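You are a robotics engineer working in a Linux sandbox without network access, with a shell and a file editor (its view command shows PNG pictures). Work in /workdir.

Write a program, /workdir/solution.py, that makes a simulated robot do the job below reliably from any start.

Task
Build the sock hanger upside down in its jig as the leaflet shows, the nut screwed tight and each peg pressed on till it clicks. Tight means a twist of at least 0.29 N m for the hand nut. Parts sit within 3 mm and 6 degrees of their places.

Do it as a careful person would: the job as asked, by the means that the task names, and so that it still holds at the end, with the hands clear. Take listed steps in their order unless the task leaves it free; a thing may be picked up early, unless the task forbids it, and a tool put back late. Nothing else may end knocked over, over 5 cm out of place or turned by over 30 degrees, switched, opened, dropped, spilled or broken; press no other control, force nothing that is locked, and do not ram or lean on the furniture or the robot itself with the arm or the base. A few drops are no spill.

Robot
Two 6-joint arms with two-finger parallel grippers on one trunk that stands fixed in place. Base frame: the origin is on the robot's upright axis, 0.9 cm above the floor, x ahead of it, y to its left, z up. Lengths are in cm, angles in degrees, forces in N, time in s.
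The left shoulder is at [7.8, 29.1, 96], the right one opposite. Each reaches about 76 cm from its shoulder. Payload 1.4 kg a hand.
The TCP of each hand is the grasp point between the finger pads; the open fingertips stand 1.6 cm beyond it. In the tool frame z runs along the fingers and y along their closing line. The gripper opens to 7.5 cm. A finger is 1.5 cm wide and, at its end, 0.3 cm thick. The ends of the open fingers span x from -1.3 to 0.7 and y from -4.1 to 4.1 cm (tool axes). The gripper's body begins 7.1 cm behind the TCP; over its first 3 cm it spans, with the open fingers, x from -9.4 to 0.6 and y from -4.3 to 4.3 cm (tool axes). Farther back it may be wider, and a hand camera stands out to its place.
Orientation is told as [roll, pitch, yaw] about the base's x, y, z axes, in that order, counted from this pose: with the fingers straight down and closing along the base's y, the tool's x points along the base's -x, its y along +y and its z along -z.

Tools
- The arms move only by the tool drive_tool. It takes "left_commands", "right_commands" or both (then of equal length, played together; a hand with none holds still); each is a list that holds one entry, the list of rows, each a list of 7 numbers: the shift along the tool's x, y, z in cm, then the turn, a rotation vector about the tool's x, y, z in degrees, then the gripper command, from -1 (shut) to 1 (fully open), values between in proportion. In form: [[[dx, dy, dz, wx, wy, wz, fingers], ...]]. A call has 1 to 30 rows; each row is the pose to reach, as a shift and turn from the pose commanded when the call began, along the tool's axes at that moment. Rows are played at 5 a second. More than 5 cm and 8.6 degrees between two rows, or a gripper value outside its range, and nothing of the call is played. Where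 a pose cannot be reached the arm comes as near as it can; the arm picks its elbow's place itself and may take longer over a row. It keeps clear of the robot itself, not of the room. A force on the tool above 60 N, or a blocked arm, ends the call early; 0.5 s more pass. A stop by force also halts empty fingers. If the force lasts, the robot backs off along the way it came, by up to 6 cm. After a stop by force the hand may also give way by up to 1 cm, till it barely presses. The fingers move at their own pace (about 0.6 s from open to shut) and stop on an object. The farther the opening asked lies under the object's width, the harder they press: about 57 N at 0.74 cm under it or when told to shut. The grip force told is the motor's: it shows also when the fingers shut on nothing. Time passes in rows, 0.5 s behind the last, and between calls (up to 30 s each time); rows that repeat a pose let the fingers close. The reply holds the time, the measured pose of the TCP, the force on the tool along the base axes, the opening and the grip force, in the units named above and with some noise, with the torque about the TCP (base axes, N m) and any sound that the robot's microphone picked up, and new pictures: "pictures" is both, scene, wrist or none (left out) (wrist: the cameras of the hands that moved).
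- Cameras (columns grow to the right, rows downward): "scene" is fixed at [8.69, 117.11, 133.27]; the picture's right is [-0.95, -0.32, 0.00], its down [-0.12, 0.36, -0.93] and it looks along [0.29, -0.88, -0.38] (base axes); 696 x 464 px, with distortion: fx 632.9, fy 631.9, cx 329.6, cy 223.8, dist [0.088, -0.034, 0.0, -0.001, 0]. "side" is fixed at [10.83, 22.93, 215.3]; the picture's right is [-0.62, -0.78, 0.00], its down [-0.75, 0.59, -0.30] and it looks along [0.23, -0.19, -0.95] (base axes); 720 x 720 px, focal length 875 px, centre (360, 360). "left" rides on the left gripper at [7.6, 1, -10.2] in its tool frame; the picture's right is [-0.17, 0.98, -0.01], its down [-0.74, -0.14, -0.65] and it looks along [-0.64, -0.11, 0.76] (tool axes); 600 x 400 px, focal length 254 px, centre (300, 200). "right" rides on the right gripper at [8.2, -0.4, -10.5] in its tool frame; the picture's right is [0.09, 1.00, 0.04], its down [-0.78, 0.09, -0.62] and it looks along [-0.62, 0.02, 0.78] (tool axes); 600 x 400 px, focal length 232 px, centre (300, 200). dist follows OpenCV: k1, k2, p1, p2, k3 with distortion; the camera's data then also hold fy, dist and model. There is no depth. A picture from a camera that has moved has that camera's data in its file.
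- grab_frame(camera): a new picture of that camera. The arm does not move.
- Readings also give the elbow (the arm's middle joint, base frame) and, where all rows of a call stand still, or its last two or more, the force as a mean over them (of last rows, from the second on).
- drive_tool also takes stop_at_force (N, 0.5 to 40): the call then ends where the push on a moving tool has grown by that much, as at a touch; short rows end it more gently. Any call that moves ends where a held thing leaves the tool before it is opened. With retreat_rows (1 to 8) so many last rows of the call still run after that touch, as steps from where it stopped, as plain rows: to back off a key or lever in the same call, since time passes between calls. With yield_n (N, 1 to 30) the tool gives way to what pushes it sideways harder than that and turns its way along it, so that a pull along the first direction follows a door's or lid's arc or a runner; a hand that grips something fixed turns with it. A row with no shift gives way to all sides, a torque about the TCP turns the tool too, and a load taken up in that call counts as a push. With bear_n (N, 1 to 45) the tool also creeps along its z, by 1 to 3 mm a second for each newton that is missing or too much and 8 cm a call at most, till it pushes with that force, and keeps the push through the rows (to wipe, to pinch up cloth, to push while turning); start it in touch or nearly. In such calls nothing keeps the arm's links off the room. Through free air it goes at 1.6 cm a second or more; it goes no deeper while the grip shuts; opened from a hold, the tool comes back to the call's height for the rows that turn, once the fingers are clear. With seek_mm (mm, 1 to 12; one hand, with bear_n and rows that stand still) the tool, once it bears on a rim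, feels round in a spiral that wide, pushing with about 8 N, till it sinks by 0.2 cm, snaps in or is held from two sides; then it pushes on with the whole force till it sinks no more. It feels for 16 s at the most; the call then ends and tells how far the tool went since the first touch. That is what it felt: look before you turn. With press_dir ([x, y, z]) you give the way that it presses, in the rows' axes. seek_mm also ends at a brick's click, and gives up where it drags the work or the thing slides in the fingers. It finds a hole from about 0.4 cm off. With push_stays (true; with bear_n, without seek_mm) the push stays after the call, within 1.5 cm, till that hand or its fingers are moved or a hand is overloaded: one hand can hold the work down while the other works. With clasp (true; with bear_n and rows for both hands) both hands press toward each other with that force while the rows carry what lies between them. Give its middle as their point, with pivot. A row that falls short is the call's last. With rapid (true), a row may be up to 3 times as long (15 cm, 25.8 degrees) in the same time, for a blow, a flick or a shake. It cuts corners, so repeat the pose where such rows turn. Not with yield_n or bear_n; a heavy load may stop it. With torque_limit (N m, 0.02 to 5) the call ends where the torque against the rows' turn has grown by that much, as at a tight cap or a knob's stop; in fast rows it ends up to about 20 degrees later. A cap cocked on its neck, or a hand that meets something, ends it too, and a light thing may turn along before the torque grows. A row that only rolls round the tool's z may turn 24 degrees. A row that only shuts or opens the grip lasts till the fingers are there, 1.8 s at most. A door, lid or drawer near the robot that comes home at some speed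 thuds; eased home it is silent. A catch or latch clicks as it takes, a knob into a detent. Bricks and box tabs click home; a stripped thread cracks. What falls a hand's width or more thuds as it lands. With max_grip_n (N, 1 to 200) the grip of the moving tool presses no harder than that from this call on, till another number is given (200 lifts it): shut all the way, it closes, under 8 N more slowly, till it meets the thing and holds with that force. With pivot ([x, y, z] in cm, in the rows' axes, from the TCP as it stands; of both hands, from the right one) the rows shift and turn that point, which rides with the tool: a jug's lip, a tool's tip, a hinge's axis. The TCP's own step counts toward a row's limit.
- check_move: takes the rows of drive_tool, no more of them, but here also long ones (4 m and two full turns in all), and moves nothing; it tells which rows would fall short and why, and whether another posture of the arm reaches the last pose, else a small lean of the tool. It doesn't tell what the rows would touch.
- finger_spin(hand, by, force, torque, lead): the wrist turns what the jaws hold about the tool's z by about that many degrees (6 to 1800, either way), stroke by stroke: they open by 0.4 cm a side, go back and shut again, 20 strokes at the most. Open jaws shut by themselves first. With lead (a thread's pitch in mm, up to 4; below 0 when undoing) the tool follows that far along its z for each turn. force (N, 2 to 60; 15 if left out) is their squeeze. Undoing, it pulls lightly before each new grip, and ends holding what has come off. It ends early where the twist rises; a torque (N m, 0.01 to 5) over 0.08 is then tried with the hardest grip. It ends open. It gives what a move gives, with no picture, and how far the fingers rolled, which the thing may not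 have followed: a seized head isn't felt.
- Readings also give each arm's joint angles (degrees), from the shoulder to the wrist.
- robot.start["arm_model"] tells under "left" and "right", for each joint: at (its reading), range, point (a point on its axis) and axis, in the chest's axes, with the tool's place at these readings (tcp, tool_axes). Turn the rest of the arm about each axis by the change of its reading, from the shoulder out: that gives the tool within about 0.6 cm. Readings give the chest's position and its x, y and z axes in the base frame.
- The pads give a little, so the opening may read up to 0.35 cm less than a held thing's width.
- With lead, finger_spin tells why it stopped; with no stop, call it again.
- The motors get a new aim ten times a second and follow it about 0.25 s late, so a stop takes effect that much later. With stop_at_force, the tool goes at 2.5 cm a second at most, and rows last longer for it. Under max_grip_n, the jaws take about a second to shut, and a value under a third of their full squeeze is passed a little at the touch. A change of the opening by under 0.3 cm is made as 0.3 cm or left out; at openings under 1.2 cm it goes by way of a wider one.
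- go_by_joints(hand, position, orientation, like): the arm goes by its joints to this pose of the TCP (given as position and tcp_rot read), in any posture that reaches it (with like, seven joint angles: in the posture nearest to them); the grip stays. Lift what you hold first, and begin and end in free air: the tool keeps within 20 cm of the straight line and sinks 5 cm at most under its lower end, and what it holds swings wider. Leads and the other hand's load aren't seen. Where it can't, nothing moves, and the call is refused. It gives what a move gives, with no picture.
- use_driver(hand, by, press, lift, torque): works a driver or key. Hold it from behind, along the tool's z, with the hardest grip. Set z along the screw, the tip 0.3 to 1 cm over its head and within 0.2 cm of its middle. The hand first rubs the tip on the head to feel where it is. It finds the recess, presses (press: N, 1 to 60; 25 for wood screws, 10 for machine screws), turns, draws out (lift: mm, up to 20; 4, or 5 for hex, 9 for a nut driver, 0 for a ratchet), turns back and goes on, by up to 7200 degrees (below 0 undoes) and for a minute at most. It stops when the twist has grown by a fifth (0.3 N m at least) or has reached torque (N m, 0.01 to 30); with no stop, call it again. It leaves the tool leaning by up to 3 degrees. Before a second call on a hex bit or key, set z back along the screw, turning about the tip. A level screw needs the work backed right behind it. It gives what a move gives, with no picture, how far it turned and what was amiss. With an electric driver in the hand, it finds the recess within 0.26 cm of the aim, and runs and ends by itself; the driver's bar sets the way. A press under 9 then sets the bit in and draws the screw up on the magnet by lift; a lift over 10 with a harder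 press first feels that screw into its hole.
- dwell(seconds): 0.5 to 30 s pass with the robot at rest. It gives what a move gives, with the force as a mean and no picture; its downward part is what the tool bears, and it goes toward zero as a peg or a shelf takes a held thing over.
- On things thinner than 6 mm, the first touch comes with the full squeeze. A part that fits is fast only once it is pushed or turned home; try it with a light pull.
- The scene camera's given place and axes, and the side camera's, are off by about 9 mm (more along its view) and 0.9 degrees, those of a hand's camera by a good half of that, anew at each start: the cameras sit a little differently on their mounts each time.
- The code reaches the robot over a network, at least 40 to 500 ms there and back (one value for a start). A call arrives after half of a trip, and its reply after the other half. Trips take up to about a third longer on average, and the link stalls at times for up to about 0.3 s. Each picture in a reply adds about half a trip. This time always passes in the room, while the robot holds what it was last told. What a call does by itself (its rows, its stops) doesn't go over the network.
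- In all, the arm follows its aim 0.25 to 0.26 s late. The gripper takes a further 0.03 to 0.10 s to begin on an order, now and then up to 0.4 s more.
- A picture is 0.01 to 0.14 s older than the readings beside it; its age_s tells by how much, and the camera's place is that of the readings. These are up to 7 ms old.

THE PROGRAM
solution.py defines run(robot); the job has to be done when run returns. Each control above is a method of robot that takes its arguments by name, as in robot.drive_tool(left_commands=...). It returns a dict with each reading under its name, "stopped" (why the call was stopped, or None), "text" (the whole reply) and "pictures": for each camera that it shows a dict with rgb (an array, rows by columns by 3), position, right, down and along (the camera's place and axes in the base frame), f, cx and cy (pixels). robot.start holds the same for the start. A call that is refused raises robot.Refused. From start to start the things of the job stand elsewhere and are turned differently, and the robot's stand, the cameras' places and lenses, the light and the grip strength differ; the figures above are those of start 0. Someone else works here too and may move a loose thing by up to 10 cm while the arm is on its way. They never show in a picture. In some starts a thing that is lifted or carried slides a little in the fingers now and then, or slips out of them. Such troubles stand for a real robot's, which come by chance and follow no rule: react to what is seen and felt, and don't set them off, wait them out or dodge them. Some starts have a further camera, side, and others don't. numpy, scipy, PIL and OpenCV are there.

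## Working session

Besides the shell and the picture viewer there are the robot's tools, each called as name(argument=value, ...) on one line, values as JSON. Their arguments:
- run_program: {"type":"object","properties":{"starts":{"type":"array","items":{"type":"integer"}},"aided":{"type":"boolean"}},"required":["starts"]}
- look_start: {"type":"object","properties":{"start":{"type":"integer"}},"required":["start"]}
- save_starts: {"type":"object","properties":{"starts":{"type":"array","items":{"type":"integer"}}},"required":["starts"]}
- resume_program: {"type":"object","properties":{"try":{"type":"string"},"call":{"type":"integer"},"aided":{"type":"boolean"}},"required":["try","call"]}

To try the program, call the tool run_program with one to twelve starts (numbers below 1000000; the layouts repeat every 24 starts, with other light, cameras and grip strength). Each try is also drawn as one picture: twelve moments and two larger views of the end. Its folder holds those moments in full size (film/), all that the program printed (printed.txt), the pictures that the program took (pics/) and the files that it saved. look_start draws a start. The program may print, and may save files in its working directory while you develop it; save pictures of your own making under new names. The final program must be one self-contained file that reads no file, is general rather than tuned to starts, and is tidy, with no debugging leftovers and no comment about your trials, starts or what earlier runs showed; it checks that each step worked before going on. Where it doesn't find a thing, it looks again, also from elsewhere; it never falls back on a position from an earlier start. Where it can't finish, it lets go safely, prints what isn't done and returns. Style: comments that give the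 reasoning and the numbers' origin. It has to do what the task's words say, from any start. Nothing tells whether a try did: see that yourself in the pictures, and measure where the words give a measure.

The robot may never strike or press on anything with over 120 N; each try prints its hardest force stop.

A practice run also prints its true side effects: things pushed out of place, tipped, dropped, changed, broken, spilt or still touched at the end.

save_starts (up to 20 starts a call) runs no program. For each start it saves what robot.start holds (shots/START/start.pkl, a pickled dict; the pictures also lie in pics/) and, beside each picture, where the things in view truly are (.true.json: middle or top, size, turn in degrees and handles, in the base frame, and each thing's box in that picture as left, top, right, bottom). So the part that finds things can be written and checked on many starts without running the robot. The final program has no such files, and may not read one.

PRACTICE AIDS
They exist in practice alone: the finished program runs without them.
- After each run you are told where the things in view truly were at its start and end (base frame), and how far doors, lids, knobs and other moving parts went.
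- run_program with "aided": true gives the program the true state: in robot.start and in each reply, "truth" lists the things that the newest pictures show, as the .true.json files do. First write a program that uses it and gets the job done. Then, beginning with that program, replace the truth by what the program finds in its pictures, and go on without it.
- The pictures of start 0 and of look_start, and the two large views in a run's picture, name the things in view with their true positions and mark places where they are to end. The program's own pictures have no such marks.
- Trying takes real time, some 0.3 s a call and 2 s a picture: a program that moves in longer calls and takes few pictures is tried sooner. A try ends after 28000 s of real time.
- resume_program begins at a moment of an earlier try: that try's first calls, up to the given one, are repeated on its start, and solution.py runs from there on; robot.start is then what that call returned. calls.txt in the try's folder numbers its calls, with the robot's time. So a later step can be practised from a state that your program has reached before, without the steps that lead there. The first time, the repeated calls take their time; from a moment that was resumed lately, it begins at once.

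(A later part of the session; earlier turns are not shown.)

```bash
cd /workdir && cat src/10_geom.py src/20_shape.py
```

```text
import itertools
import math

import cv2
import numpy as np
from scipy import ndimage
from scipy.spatial.transform import Rotation

cv2.setNumThreads(1)

# ---------------------------------------------------------------------------
# Geometry. Lengths are in cm and angles in degrees; poses are 4 x 4 matrices.
# ---------------------------------------------------------------------------

X, Y, Z = np.eye(3)
RAD = math.pi / 180
DOWN = np.diag([-1.0, 1.0, -1.0])  # the tool's axes with the fingers straight down


def turn(vector):
    """The rotation matrix of a rotation vector."""
    return cv2.Rodrigues(np.asarray(vector, float) * RAD)[0]


def turn_of(matrix):
    """The rotation vector of a rotation matrix."""
    return Rotation.from_matrix(matrix).as_rotvec(degrees=True)


def pose(position=(0, 0, 0), axes=np.eye(3)):
    out = np.eye(4)
    out[:3, :3], out[:3, 3] = axes, position
    return out


def inverse(frame):
    return pose(-frame[:3, :3].T @ frame[:3, 3], frame[:3, :3].T)


def apply(frame, points):
    return np.asarray(points, float) @ frame[:3, :3].T + frame[:3, 3]


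def nudged(frame, shift, spin=(0, 0, 0)):
    """A pose shifted, and turned about its own origin, along the outer axes."""
    return pose(frame[:3, 3] + shift, turn(spin) @ frame[:3, :3])


def norm(vector):
    return np.linalg.norm(vector, axis=-1)


def unit(vector):
    return vector / (norm(vector)[..., None] + 1e-12)


def skew(v):
    return np.array([[0, -v[2], v[1]], [v[2], 0, -v[0]], [-v[1], v[0], 0]])


def heading(vector):
    return math.atan2(vector[1], vector[0]) / RAD


def angle_between(a, b):
    return math.acos(np.clip(unit(a) @ unit(b), -1, 1)) / RAD


def swing(a, b):
    """The smallest rotation vector that lays direction a on direction b."""
    return unit(np.cross(a, b)) * angle_between(a, b)


def ramp(value, zero, one):
    return np.clip((value - zero) / (one - zero), 0, 1)


# ---------------------------------------------------------------------------
# The arms' kinematics. The link lengths are those of robot.start["arm_model"].
# Joints are counted alike for both arms: all zero with the upper arm upright
# and the forearm and the fingers pointing ahead.
# ---------------------------------------------------------------------------

MOUNT = {"left": np.array([6.0, 30.0, 96.0]), "right": np.array([6.0, -30.0, 96.0])}
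SHOULDER, UPPER_ARM, FOREARM, WRIST = 2.0, 26.4, np.array([24.5, 0.0, 6.0]), 7.4
WRIST_TO_TCP = np.array([4.4, 0.0, 16.63])
TOOL_AT_ZERO = np.array([[0, 0, 1.0], [0, 1, 0], [-1, 0, 0]])
JOINT_MIN = np.array([-140.0, -88, -88, -88, -88, -118])
JOINT_MAX = np.array([140.0, 118, 85, 88, 88, 118])


def chain(side, joints):
    """The TCP's pose, and a point on and the direction of each joint's axis."""
    yaw = turn(Z * joints[0])
    shoulder = MOUNT[side] + yaw[:, 0] * SHOULDER
    link = yaw @ turn(Y * joints[1])
    elbow = shoulder + link[:, 2] * UPPER_ARM
    link = link @ turn(Y * joints[2])
    cuff = elbow + link @ FOREARM
    pitch = link @ turn(Y * joints[3])
    wrist = cuff + pitch[:, 0] * WRIST
    link = pitch @ turn(Z * joints[4])
    tool = link @ turn(X * joints[5]) @ TOOL_AT_ZERO
    points = np.array([MOUNT[side], shoulder, elbow, cuff, wrist, wrist])
    axes = np.array([Z, yaw[:, 1], yaw[:, 1], yaw[:, 1], pitch[:, 2], link[:, 0]])
    return pose(wrist + tool @ WRIST_TO_TCP, tool), points, axes


def jacobian(side, joints, point):
    """Shift of a point that rides with the tool, and the tool's turn, per degree of each joint."""
    _, points, axes = chain(side, joints)
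    return np.vstack([np.cross(axes, point - points).T * RAD, axes.T])


def solve_joints(side, tool, margin=0.0):
    """Closed-form inverse kinematics, elbow up; None if a joint comes within margin of its end."""
    wrist = tool[:3, 3] - tool[:3, :3] @ WRIST_TO_TCP - MOUNT[side]
    yaw = heading(wrist)
    rest = turn(-Z * yaw) @ tool[:3, :3] @ TOOL_AT_ZERO.T
    pitch = math.atan2(-rest[2, 0], rest[0, 0])
    out = math.hypot(wrist[0], wrist[1]) - SHOULDER - WRIST * math.cos(pitch)
    up = wrist[2] + WRIST * math.sin(pitch)
    upper, fore, span = UPPER_ARM, math.hypot(*FOREARM), math.hypot(out, up)
    if not 3 < span < upper + fore:
        return None
    shoulder = math.atan2(out, up) - math.acos((upper**2 + span**2 - fore**2) / (2 * upper * span))
    elbow = (math.pi / 2 - math.acos((upper**2 + fore**2 - span**2) / (2 * upper * fore))
             + math.atan2(FOREARM[2], FOREARM[0]))
    joints = np.array([yaw * RAD, shoulder, elbow, pitch - shoulder - elbow,
                       math.asin(min(1, max(-1, rest[1, 0]))), math.atan2(-rest[1, 2], rest[1, 1])]) / RAD
    return joints if joint_room(joints) >= margin else None


def joint_room(joints):
    """How far the nearest joint is from its end."""
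    return min((joints - JOINT_MIN).min(), (JOINT_MAX - joints).min())


def tool_axes(yaw, tilt):
    """Fingers closing level, leaning out by tilt (camera side down) toward the heading yaw."""
    return turn(Z * yaw) @ turn(-Y * tilt) @ DOWN


# ---------------------------------------------------------------------------
# Shapes: every thing is a union of convex solids. The same solids give the
# edges to fit in pictures, what hides what, and the room the hands must keep.
# ---------------------------------------------------------------------------

def circle(radius, z, x=0.0, y=0.0, sides=24):
    angles = np.arange(sides) * 2 * math.pi / sides
    return np.stack([x + radius * np.cos(angles), y + radius * np.sin(angles), np.full(sides, z)], 1)


def lathe(profile, x=0.0, y=0.0, sides=24):
    """A solid of revolution, as a stack of rings, from (radius, height) pairs."""
    return np.array([circle(radius, z, x, y, sides) for radius, z in profile])


def frustum(*levels):
    """A stack of rectangles, each given as (x0, x1, y0, y1, z)."""
    return np.array([[(x0, y0, z), (x1, y0, z), (x1, y1, z), (x0, y1, z)] for x0, x1, y0, y1, z in levels], float)


def box(x0, x1, y0, y1, z0, z1):
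    return frustum((x0, x1, y0, y1, z0), (x0, x1, y0, y1, z1))


def slab(outline, half_width):
    """An outline in the x-z plane, drawn out along y."""
    return np.array([[(x, y, z) for x, z in outline] for y in (-half_width, half_width)], float)


def four_times(solid, first=0):
    return [solid @ turn(Z * (first + 90 * k)).T for k in range(4)]


class Shape:
    """Convex solids, with points sampled along their edges and along the rims of holes."""

    def __init__(self, solids, step, rims=()):
        self.corners = [solid.reshape(-1, 3) for solid in solids]
        self.centres = np.array([corners.mean(0) for corners in self.corners])
        self.radii = np.array([norm(c - m).max() for c, m in zip(self.corners, self.centres)])
        every = np.vstack(self.corners)
        self.middle = (every.min(0) + every.max(0)) / 2
        self.radius = norm(every - self.middle).max()
        self.planes = []
        edges = []  # start, end and the normals of the two faces
        for rings, centre in zip(solids, self.centres):
            onward = np.roll(rings, -1, 1)
            sides = unit(np.cross(onward[1:] - rings[:-1], rings[1:] - onward[:-1]))
            sides *= np.sign(((rings[:-1] - centre) * sides).sum(-1))[..., None]
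            caps = unit(np.cross(rings[[0, -1]], onward[[0, -1]]).sum(1))
            caps *= np.sign(((rings[[0, -1], 0] - centre) * caps).sum(-1))[:, None]
            normals = np.vstack([sides.reshape(-1, 3), caps])
            self.planes.append((normals, (rings.reshape(-1, 3) @ normals.T).max(0)))
            tiers = np.concatenate([caps[0] + 0 * sides[:1], sides, caps[1] + 0 * sides[:1]])
            edges.append(np.stack([rings, onward, tiers[:-1], tiers[1:]], 2).reshape(-1, 4, 3))
            edges.append(np.stack([rings[:-1], rings[1:], sides, np.roll(sides, 1, 1)], 2).reshape(-1, 4, 3))
        for rim in rims:
            edges.append(np.stack([rim, np.roll(rim, -1, 0), Z + 0 * rim, Z + 0 * rim], 1))
        edges = np.vstack(edges)
        lengths = norm(edges[:, 1] - edges[:, 0])
        counts = np.ceil(lengths / step + 0.01).astype(int)
        along = np.concatenate([(np.arange(n) + 0.5) / n for n in counts])[:, None]
        start, end, self.face_a, self.face_b = np.repeat(edges, counts, 0).transpose(1, 0, 2)
        self.points = start + along * (end - start)
        self.tangents = unit(end - start)
        self.lengths = np.repeat(lengths / counts, counts)
        bend = (self.face_a * self.face_b).sum(1)
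        self.is_rim = bend > 0.99999
        self.is_sharp = bend < 0.6  # flatter folds show only as an outline
        for normals, limits in self.planes:  # and seams between solids don't show at all
            for probes in (self.points + k * (self.face_a - self.face_b) for k in (0.02, -0.02)):
                self.is_sharp &= (probes @ normals.T - limits).max(1) > 0

    def hides(self, eye, points):
        """Which points lie behind the shape as seen from eye (all in the shape's frame)."""
        hidden = np.zeros(len(points), bool)
        reach = norm(points - eye)
        rays = (points - eye) / reach[:, None]
        offsets = self.centres - eye
        near = (offsets**2).sum(1) - (rays @ offsets.T)**2 < self.radii**2
        for k in np.flatnonzero(near.any(0)):
            normals, limits = self.planes[k]
            chosen = np.flatnonzero(near[:, k] & ~hidden)
            rate = rays[chosen] @ normals.T + 1e-12
            at = (limits - normals @ eye - 0.004) / rate
            enter = np.where(rate < 0, at, 0).max(1, initial=0)
            leave = np.where(rate > 0, at, np.inf).min(1, initial=np.inf)
            hidden[chosen] = (enter < leave) & (enter < reach[chosen])
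        return hidden

    def distance(self, points, within):
        """The least distance of the points from the shape, never overrated; within at the most."""
        gaps = norm(points[:, None] - self.centres) - self.radii
        least = within
        for k in np.flatnonzero(gaps.min(0) < within):
            normals, limits = self.planes[k]
            least = min(least, (points[gaps[:, k] < within] @ normals.T - limits).max(1).min())
        return least
```

```bash
cd /workdir && cat src/30_vision.py src/35_estimator.py src/90_dbg.py
```

```text
# ---------------------------------------------------------------------------
# Pictures and colours
# ---------------------------------------------------------------------------

# Hue (degrees), its spread between lightings, and saturation of each material after white balance.
COLOURS = {"teal": (174, 24, 0.58), "blue": (219, 17, 0.6), "yellow": (52, 10, 0.72),
           "red": (2, 15, 0.72), "orange": (25, 12, 0.68), "wood": (31, 16, 0.46)}


def hsv(rgb):
    """Hue in degrees, saturation (damped in the dark, where it is mostly grain) and value."""
    hue, saturation, value = cv2.split(cv2.cvtColor(rgb, cv2.COLOR_RGB2HSV))
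    return hue, saturation * value / (value + 6), value


def hue_gap(a, b):
    return (a - b + 180) % 360 - 180


def likeness(rgb, material, tint=None):
    """How much each pixel looks like a material, 0 to 1; tint is its hue and saturation, once seen."""
    hue, saturation, value = hsv(rgb)
    if material == "dark":
        return ramp(value, 150, 40) * ramp(saturation, 0.6, 0.3)
    if material == "white":
        return ramp(value, 70, 220) * ramp(saturation, 0.35, 0.12)
    mean, spread, full = COLOURS[material]
    if tint is not None:
        mean, spread, full = tint[0], 0.7 * spread, tint[1]
    return ramp(np.abs(hue_gap(hue, mean)), 1.9 * spread, 0.8 * spread) * ramp(saturation, 0.35 * full, 0.85 * full)


class Picture:
    """A hand camera's picture, white-balanced. Its camera looks along its z; x is right and y down."""

    def __init__(self, data, gains):
        rgb = np.ascontiguousarray(data["rgb"])
        self.focal = np.array([data["f"], data.get("fy", data["f"])], float)
        self.centre = np.array([data["cx"], data["cy"]]) - 0.5  # pixel middles lie at whole numbers here
        if np.any(data.get("dist", 0)):
            matrix = np.array([[self.focal[0], 0, self.centre[0]], [0, self.focal[1], self.centre[1]], [0, 0, 1]])
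            rgb = cv2.undistort(rgb, matrix, np.asarray(data["dist"], float))
        self.rgb = rgb.astype(np.float32) * np.float32(gains)
        self.size = np.array(rgb.shape[1::-1])
        self.pose = np.eye(4)  # set by the estimator

    def project(self, points):
        """Pixels and depths of points in the room."""
        local = apply(inverse(self.pose), points)
        return local[..., :2] / np.maximum(local[..., 2:], 0.5) * self.focal + self.centre, local[..., 2]

    def contains(self, points, border=3):
        pixels, depth = self.project(points)
        return (depth > 2) & (pixels > border).all(-1) & (pixels < self.size - 1 - border).all(-1)

    def on_level(self, pixels, height):
        """Where the rays through pixels meet a level plane."""
        flat = (np.asarray(pixels, float) - self.centre) / self.focal
        rays = np.concatenate([flat, np.ones_like(flat[..., :1])], -1) @ self.pose[:3, :3].T
        return self.pose[:3, 3] + rays * (height - self.pose[2, 3]) / np.minimum(rays[..., 2:], -0.02)

    def sample(self, pixels):
        """Colours at a two-dimensional array of pixels."""
        return cv2.remap(self.rgb, pixels.astype(np.float32), None, cv2.INTER_LINEAR, borderMode=cv2.BORDER_REPLICATE)

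    def mask(self, things, scale, grow=0):
        """The pixels that things cover."""
        out = np.zeros(self.rgb.shape[:2], np.uint8)
        for thing in things:
            frame, size = thing.pose, scale if thing.scales else 1.0
            for corners in thing.shape.corners:
                pixels, depth = self.project(apply(frame, corners * size))
                if depth.max() > 2:
                    hull = cv2.convexHull(np.round(np.clip(pixels, -9000, 9000) * 8).astype(np.int32))
                    cv2.fillConvexPoly(out, hull, 1, shift=3)
        return (cv2.dilate(out, np.ones((2 * grow + 1,) * 2, np.uint8)) if grow else out) > 0


def white_balance(rgb):
    """Channel gains that make the commonest pale colour, the table's grey, neutral."""
    pixels = cv2.blur(rgb, (5, 5))[::4, ::4].reshape(-1, 3).astype(float)
    pixels = pixels[(pixels.min(1) > 30) & (pixels.max(1) < 245)]
    cast = np.log(pixels) - np.log(pixels).mean(1, keepdims=True)
    centre = np.zeros(3)
    for radius in (0.3, 0.2, 0.12, 0.08, 0.06, 0.06):
        near = norm(cast - centre) < radius
        if near.any():
            centre = np.median(cast[near], 0)
    return np.exp(-centre)


# ---------------------------------------------------------------------------
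# Things, and fitting their edges in a picture
# ---------------------------------------------------------------------------

class Thing:
    """A shape with a pose: in the room, or in the tool's frame while a hand holds it."""

    def __init__(self, kind, shape, material, frame, holder=None, scales=True):
        self.kind, self.shape, self.material = kind, shape, material
        self.frame, self.holder, self.scales = frame, holder, scales
        self.slot = None  # its rows in the estimator
        self.tints = {}  # its colour as each camera sees it
        self.mounted = False

    @property
    def pose(self):
        return self.frame if self.holder is None else self.holder.pose @ self.frame

    @property
    def position(self):
        return self.pose[:3, 3]


class Fit:
    """A thing's model pulled onto the edges in a picture.

    The unknowns are seven: shift, turn and change of size, with the covariance prior. The result is
    their best value (change), the picture's own evidence on them (information, pull), and the share
    of the expected outline that was really found (support).
    """

    STEP = 0.5  # pixels between the samples across an edge

    def __init__(self, picture, thing, scale, prior, others, tint):
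        self.picture, self.thing, self.tint = picture, thing, tint
        self.start, self.size = thing.pose, scale if thing.scales else 1.0
        self.others = [(other.shape, inverse(other.pose), scale if other.scales else 1.0) for other in others]
        self.stiffness = np.linalg.inv(prior + 1e-9 * np.eye(7))
        self.change = np.zeros(7)
        self.support = self.outline = self.surprise = self.shown = 0.0
        if not self.choose_edges(False):
            return
        slopes = self.edge_geometry()[2]
        doubt = np.sqrt(np.median(((slopes @ prior) * slopes).sum(1)))
        if doubt > 1.2:
            self.slide(min(3 * doubt + 1, 30))
        for reach in (6, 4, 3, 2, 1.5) if doubt > 1.2 else (3.5, 2, 1.5):
            if not self.choose_edges(reach <= 2):
                self.support = 0.0
                return
            self.settle(reach)
        self.surprise = math.sqrt(self.change @ self.stiffness @ self.change)

    @property
    def pose(self):
        return nudged(self.start, self.change[:3], self.change[3:6])

    def choose_edges(self, with_folds):
        """Pick the edge samples that the camera sees; tells whether there are enough of them."""
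        shape, frame, size, picture = self.thing.shape, self.pose, self.size + self.change[6], self.picture
        camera = picture.pose[:3, 3]
        eye = apply(inverse(frame), camera) / size
        sight = unit(eye - shape.points)
        facing_a, facing_b = (shape.face_a * sight).sum(1), (shape.face_b * sight).sum(1)
        outer = (facing_a > 0) != (facing_b > 0)
        inner = (np.minimum(facing_a, facing_b) > 0.2) & (shape.is_sharp | shape.is_rim) & with_folds
        chosen = np.flatnonzero(outer | inner)
        whole = shape.lengths[outer].sum()
        chosen = chosen[picture.contains(apply(frame, shape.points[chosen] * size))]
        points, outer = shape.points[chosen], outer[chosen]
        across = np.cross(shape.tangents[chosen], sight[chosen])
        pixel = norm(eye - points) / picture.focal[0]
        spans = shape.lengths[chosen] * norm(across) / pixel
        across = unit(across)
        across *= np.where(((shape.face_a + shape.face_b)[chosen] * across).sum(1) < 0, -1, 1)[:, None]
        beside = across * 1.5 * pixel[:, None]
        seen = ~shape.hides(eye, points + 0.2 * beside * outer[:, None])
        # An outline with more of the same thing behind it is only a fold, without a change of colour.
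        border = outer & ~shape.hides(eye, eye + 3 * (points + beside - eye))
        whole -= shape.lengths[chosen][outer & ~(seen & border)].sum()
        seen &= border | with_folds
        probes = apply(frame, np.vstack([points + beside, points - beside]) * size)
        probes += 0.25 * unit(camera - probes)  # what the thing rests on doesn't hide it
        for other, into, other_size in self.others:
            covered = other.hides(apply(into, camera) / other_size, apply(into, probes) / other_size)
            seen &= ~covered.reshape(2, -1).any(0)
        self.points, self.across, self.border = points[seen], across[seen], border[seen]
        self.tangents, self.spans = shape.tangents[chosen][seen], np.minimum(spans[seen], 12)
        self.outline = self.spans[self.border].sum()
        self.shown = shape.lengths[chosen][seen & border].sum() / max(whole, 1e-6)
        return self.border.sum() >= 8 and self.outline > 15

    def edge_geometry(self):
        """The samples' pixels, outward normals, and motion along those per unit of each unknown."""
        picture, frame = self.picture, self.pose
        levers = self.points @ frame[:3, :3].T * (self.size + self.change[6])
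        world = frame[:3, 3] + levers
        pixels, depth = picture.project(world)
        along = picture.project(world + 0.01 * self.tangents @ frame[:3, :3].T)[0] - pixels
        outward = picture.project(world + 0.01 * self.across @ frame[:3, :3].T)[0] - pixels
        normals = unit(along[:, ::-1] * (1, -1))
        normals *= np.where((normals * outward).sum(1) < 0, -1, 1)[:, None]
        local = np.column_stack([normals * picture.focal, -(normals * (pixels - picture.centre)).sum(1)])
        by_shift = local / depth[:, None] @ picture.pose[:3, :3].T
        by_size = (by_shift * levers).sum(1) / self.size
        return pixels, normals, np.column_stack([by_shift, np.cross(levers, by_shift) * RAD, by_size])

    def edge_scores(self, pixels, normals, reach):
        """Along each normal: offsets, the contrast there, and how much it looks like this thing's edge."""
        pad = 4
        count = int(reach / self.STEP) + pad
        offsets = np.arange(-count, count + 1) * self.STEP
        lines = pixels[:, None] + offsets[:, None] * normals[:, None]
        aside = normals[:, None, ::-1] * (0.8, -0.8)
        colours = sum(self.picture.sample(lines + k * aside) for k in (-1, 0, 1)) / 3
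        contrast = norm(colours[:, pad + 1:1 - pad] - colours[:, pad - 1:-1 - pad])
        like = likeness(colours, self.thing.material, self.tint)
        inside, outside = like[:, :-2 * pad], like[:, 2 * pad:]
        fitting = np.where(self.border[:, None], ramp(inside - outside, 0.05, 0.5), np.maximum(inside, outside))
        return offsets[pad:-pad], contrast, fitting * contrast / (contrast + 12)

    def slide(self, reach):
        """Try every shift in the picture's plane: the way out of a poor first guess."""
        pixels, normals, slopes = self.edge_geometry()
        offsets, _, scores = self.edge_scores(pixels, normals, reach + 1)
        scores = ndimage.gaussian_filter1d(ndimage.maximum_filter1d(scores, 3, 1), 1.5, 1)
        grid = np.arange(-int(reach), int(reach) + 1)
        shifts = np.array(list(itertools.product(grid, grid)))
        shifts = shifts[norm(shifts) <= reach]
        columns = np.round((shifts @ normals.T - offsets[0]) / self.STEP).astype(int)
        totals = scores[np.arange(len(normals)), columns] @ self.spans * (1 - 0.2 * (norm(shifts) / reach)**2)
        wanted = normals @ shifts[totals.argmax()]
        self.change = np.linalg.solve(slopes.T @ slopes / len(slopes) + self.stiffness, slopes.T @ wanted / len(slopes))

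    def settle(self, reach):
        """Find the best edge within reach of each sample and move the model there, ignoring strays."""
        pixels, normals, slopes = self.edge_geometry()
        offsets, contrast, scores = self.edge_scores(pixels, normals, reach + 1.5)
        rows = np.arange(len(pixels))[:, None]
        peaks = contrast >= ndimage.maximum_filter1d(contrast, 3, 1)
        merit = scores * peaks * (np.abs(offsets) <= reach) * (1 - 0.4 * (offsets / reach)**2)
        best = np.clip(merit.argmax(1), 3, len(offsets) - 4)[:, None]
        window = best + np.arange(-3, 4)
        mass = np.maximum(contrast[rows, window] - 0.6 * contrast[rows, best], 1e-6)
        misses = (mass * offsets[window]).sum(1) / mass.sum(1)
        found = ramp(merit[rows, best][:, 0], 0.08, 0.35)
        # Neighbouring samples err alike, so an edge counts once in 5 pixels, at 0.45 pixels of scatter.
        weights = found * self.spans / 5 / 0.45**2 * np.where(self.border, 1.0, 0.5)
        weights *= min(1, 600 / self.spans.sum())
        # Three further unknowns take up what no pose explains: blur that fattens the outline, and a shift.
        design = np.column_stack([slopes, self.border, normals])
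        wanted = misses + slopes @ self.change
        loose = np.diag([0.0] * 7 + [1 / 0.25**2, 1 / 0.12**2, 1 / 0.12**2])
        held = loose + np.pad(self.stiffness, (0, 3))
        left = misses
        for width in (reach, 0.6 * reach, 0.4 * reach):
            trust = weights / (1 + (left / width)**2)**2
            normal, right = design.T @ (design * trust[:, None]), design.T @ (trust * wanted)
            solution = np.linalg.solve(normal + held, right)
            left = wanted - design @ solution
        self.change = solution[:7]
        share = normal[:7, 7:] @ np.linalg.inv((normal + loose)[7:, 7:])
        self.information, self.pull = normal[:7, :7] - share @ normal[7:, :7], right[:7] - share @ right[7:]
        hits = (found > 0.4) & (np.abs(left) < 1.0)
        self.support = self.spans[self.border & hits].sum() / self.outline
        self.inside = (pixels - 2.5 * normals)[self.border & hits]
        self.dbg = (pixels, normals, misses, left, found, trust, hits)  #DBG


# ---------------------------------------------------------------------------
# The estimator: one Kalman filter over the errors of both arms and their
# cameras, the kit's size, and the pose of every thing. Each picture improves
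# all of them, so the arms calibrate themselves while they work.
# ---------------------------------------------------------------------------

class ArmModel:
    """Where an arm's tool and camera truly are, given its motors' readings."""

    # Standard deviations, after the robot's description: the mount's shift and tilt, the joints'
    # zeros, the camera's shift and turn on its bracket, and the sag of shoulder, elbow and wrist.
    FIXED = [0.4] * 3 + [0.6, 0.6, 0.3] + [0.5, 0.6, 0.8, 1.5, 1.5, 1.5] + [0.35] * 3 + [0.45] * 3 + [0.3] * 3
    PLAY = [0.17, 0.07, 0.07, 0.16, 0.2, 0.15]  # the gears' play, anew after each move

    def __init__(self, side, camera_on_tool, slot):
        self.side, self.bracket, self.slot = side, camera_on_tool, slot
        self.errors = np.zeros(len(self.FIXED) + len(self.PLAY))
        self.joints = np.zeros(6)
        self.pose = np.eye(4)

    @staticmethod
    def sag(joints):
        """How the links' weight loads each joint: by how far they stand out from the upright."""
        out = np.zeros((6, 3))
        out[1, 0] = math.sin(joints[1] * RAD)
        out[2, 1] = math.cos((joints[1] + joints[2]) * RAD)
        out[3, 2] = 2 * math.tanh(2.5 * math.cos(joints[1:4].sum() * RAD))
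        return out

    def offsets(self, joints):
        return self.errors[6:12] + self.sag(joints) @ self.errors[18:21]

    def mount(self):
        return nudged(pose(MOUNT[self.side]), self.errors[:3], self.errors[3:6]) @ pose(-MOUNT[self.side])

    def tool_at(self, joints):
        return self.mount() @ chain(self.side, joints + self.offsets(joints))[0]

    def joints_for(self, tool, margin=3.0):
        """The motor angles that truly put the tool at a pose, or None."""
        joints = solve_joints(self.side, inverse(self.mount()) @ tool, -5)
        if joints is None:
            return None
        joints = joints - self.offsets(joints - self.errors[6:12])
        return joints if joint_room(joints) >= margin else None

    def refresh(self):
        self.pose = self.tool_at(self.joints + self.errors[21:])

    @property
    def camera_on_tool(self):
        return nudged(self.bracket, self.errors[12:15], self.errors[15:18])

    @property
    def camera(self):
        return self.pose @ self.camera_on_tool


def carried(point, pivot):
    """Shift and turn at point that follow from a shift and a turn at pivot."""
    out = np.eye(6)
    out[:3, 3:] = -skew(point - pivot) * RAD
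    return out


class Estimator:
    def __init__(self):
        self.scale = 1.0
        self.covariance = np.array([[0.04**2]])  # sizes differ "by some percent"
        self.arms, self.things = [], []

    def grow(self, deviations):
        first = len(self.covariance)
        self.covariance = np.pad(self.covariance, (0, len(deviations)))
        slot = np.arange(first, first + len(deviations))
        self.covariance[slot, slot] = np.square(deviations)
        return slot

    def restart(self, slot, deviations):
        self.covariance[slot, :] = self.covariance[:, slot] = 0
        self.covariance[slot, slot] = np.square(deviations)

    def add_arm(self, side, camera_on_tool):
        self.arms.append(ArmModel(side, camera_on_tool, self.grow(ArmModel.FIXED + ArmModel.PLAY)))
        return self.arms[-1]

    def arm_moved(self, arm, joints):
        arm.joints = joints
        arm.errors[21:] = 0
        self.restart(arm.slot[21:], arm.PLAY)
        arm.refresh()

    def put(self, thing, deviations, on=None):
        """Enter a thing anew, with this doubt of its pose on top of the doubt of what it rests on."""
        if thing.slot is None:
            thing.slot = self.grow(deviations)
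        if thing not in self.things:
            self.things.append(thing)
        self.restart(thing.slot, np.zeros(6))
        if on is not None:
            link = np.zeros((6, len(self.covariance)))
            link[:, on.slot] = carried(thing.position, on.position)
            link[:3, 0] = (thing.position - on.position) / self.scale * (1 if thing.mounted else Z)
            shared = link @ self.covariance
            self.covariance[thing.slot, :], self.covariance[:, thing.slot] = shared, shared.T
            self.covariance[np.ix_(thing.slot, thing.slot)] = shared @ link.T
        self.loosen(thing, deviations)

    def loosen(self, thing, deviations):
        self.covariance[thing.slot, thing.slot] += np.square(deviations)

    def link(self, arm, thing):
        """How the errors of the state show as a thing's shift, turn and size before an arm's camera."""
        out = np.zeros((7, len(self.covariance)))
        at, tool = thing.position, np.kron(np.eye(2), arm.pose[:3, :3])
        out[6, 0] = thing.scales
        out[:6, arm.slot[12:18]] = -carried(at, arm.camera[:3, 3]) @ tool
        if thing.slot is not None:
            out[:6, thing.slot] = np.eye(6) if thing.holder is None else np.kron(np.eye(2), thing.holder.pose[:3, :3])
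        for model, sign in ((arm, -1), (thing.holder, 1)):
            if model is not None:
                by_joint = sign * jacobian(model.side, model.joints, at)
                out[:6, model.slot[:6]] += sign * carried(at, MOUNT[model.side])
                out[:6, model.slot[6:12]] += by_joint
                out[:6, model.slot[18:21]] += by_joint @ model.sag(model.joints)
                out[:6, model.slot[21:]] += by_joint
        return out

    def fit(self, arm, picture, thing, others, slack=np.zeros(6)):
        """Fit a thing without believing the result yet; slack widens the search."""
        picture.pose = arm.camera
        link = self.link(arm, thing)
        prior = link @ self.covariance @ link.T + np.diag(np.append(np.square(slack), 0))
        eye, sizes = picture.pose[:3, 3], {True: self.scale, False: 1.0}
        middle = apply(thing.pose, thing.shape.middle * sizes[thing.scales]) - eye
        near = []
        for other in others:
            offset = apply(other.pose, other.shape.middle * sizes[other.scales]) - eye
            foot = middle * np.clip(offset @ middle / (middle @ middle), 0, 1)
            if other is not thing and norm(offset - foot) < 1.1 * (other.shape.radius + thing.shape.radius) + 1:
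                near.append(other)
        return Fit(picture, thing, self.scale, prior, near, thing.tints.get(arm.side))

    def believe(self, arm, fit):
        """The Kalman update with a fit's evidence, in information form."""
        thing, link = fit.thing, self.link(arm, fit.thing)
        shared = self.covariance @ link.T
        gain = shared @ np.linalg.inv(np.eye(7) + fit.information @ link @ shared)
        change = gain @ fit.pull
        self.covariance -= gain @ fit.information @ shared.T
        self.covariance = (self.covariance + self.covariance.T) / 2
        self.scale += change[0]
        for model in self.arms:
            model.errors += change[model.slot]
            model.refresh()
        for other in self.things:
            other.frame = nudged(other.frame, change[other.slot[:3]], change[other.slot[3:]])
        fit.picture.pose = arm.camera
        if thing.material in COLOURS and len(fit.inside) > 10:
            hue, saturation, _ = hsv(fit.picture.sample(fit.inside[None]))
            usual = COLOURS[thing.material][0]
            seen = np.array([usual + np.median(hue_gap(hue, usual)), np.median(saturation)])
            thing.tints[arm.side] = 0.7 * thing.tints.get(arm.side, seen) + 0.3 * seen


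def draw_fit(im, fit, k, org=(0, 0)):
    if not hasattr(fit, 'dbg'): return
    pixels, normals, misses, left, found, trust, hits = fit.dbg
    if len(pixels) != len(fit.border): return
    for p, n, m, l, h, b in zip(pixels, normals, misses, left, hits, fit.border):
        q = (p + n * (m - l) + .5 - org) * k - .5
        cv2.circle(im, (int(q[0] * 8), int(q[1] * 8)), 6 if k < 2.5 else 9, ((0, 255, 0) if b else (255, 255, 0)) if h else ((0, 0, 255) if b else (255, 0, 255)), -1, cv2.LINE_AA, 3)


def crop_fit(fit, size=400, more=()):
    pic = fit.picture
    px = fit.dbg[0] if hasattr(fit, 'dbg') else pic.project(fit.thing.position[None])[0]
    c = (px.min(0) + px.max(0)) / 2; r = max((px.max(0) - px.min(0)).max() / 2 + 8, 25)
    k = size / (2 * r); org = c - r + .5
    M = np.array([[k, 0, (.5 - org[0]) * k - .5], [0, k, (.5 - org[1]) * k - .5]])
    im = cv2.warpAffine(np.clip(pic.rgb[..., ::-1], 0, 255).astype(np.uint8), M, (size, size), flags=cv2.INTER_CUBIC)
    for f in (fit, *more): draw_fit(im, f, k, org)
    return im
```

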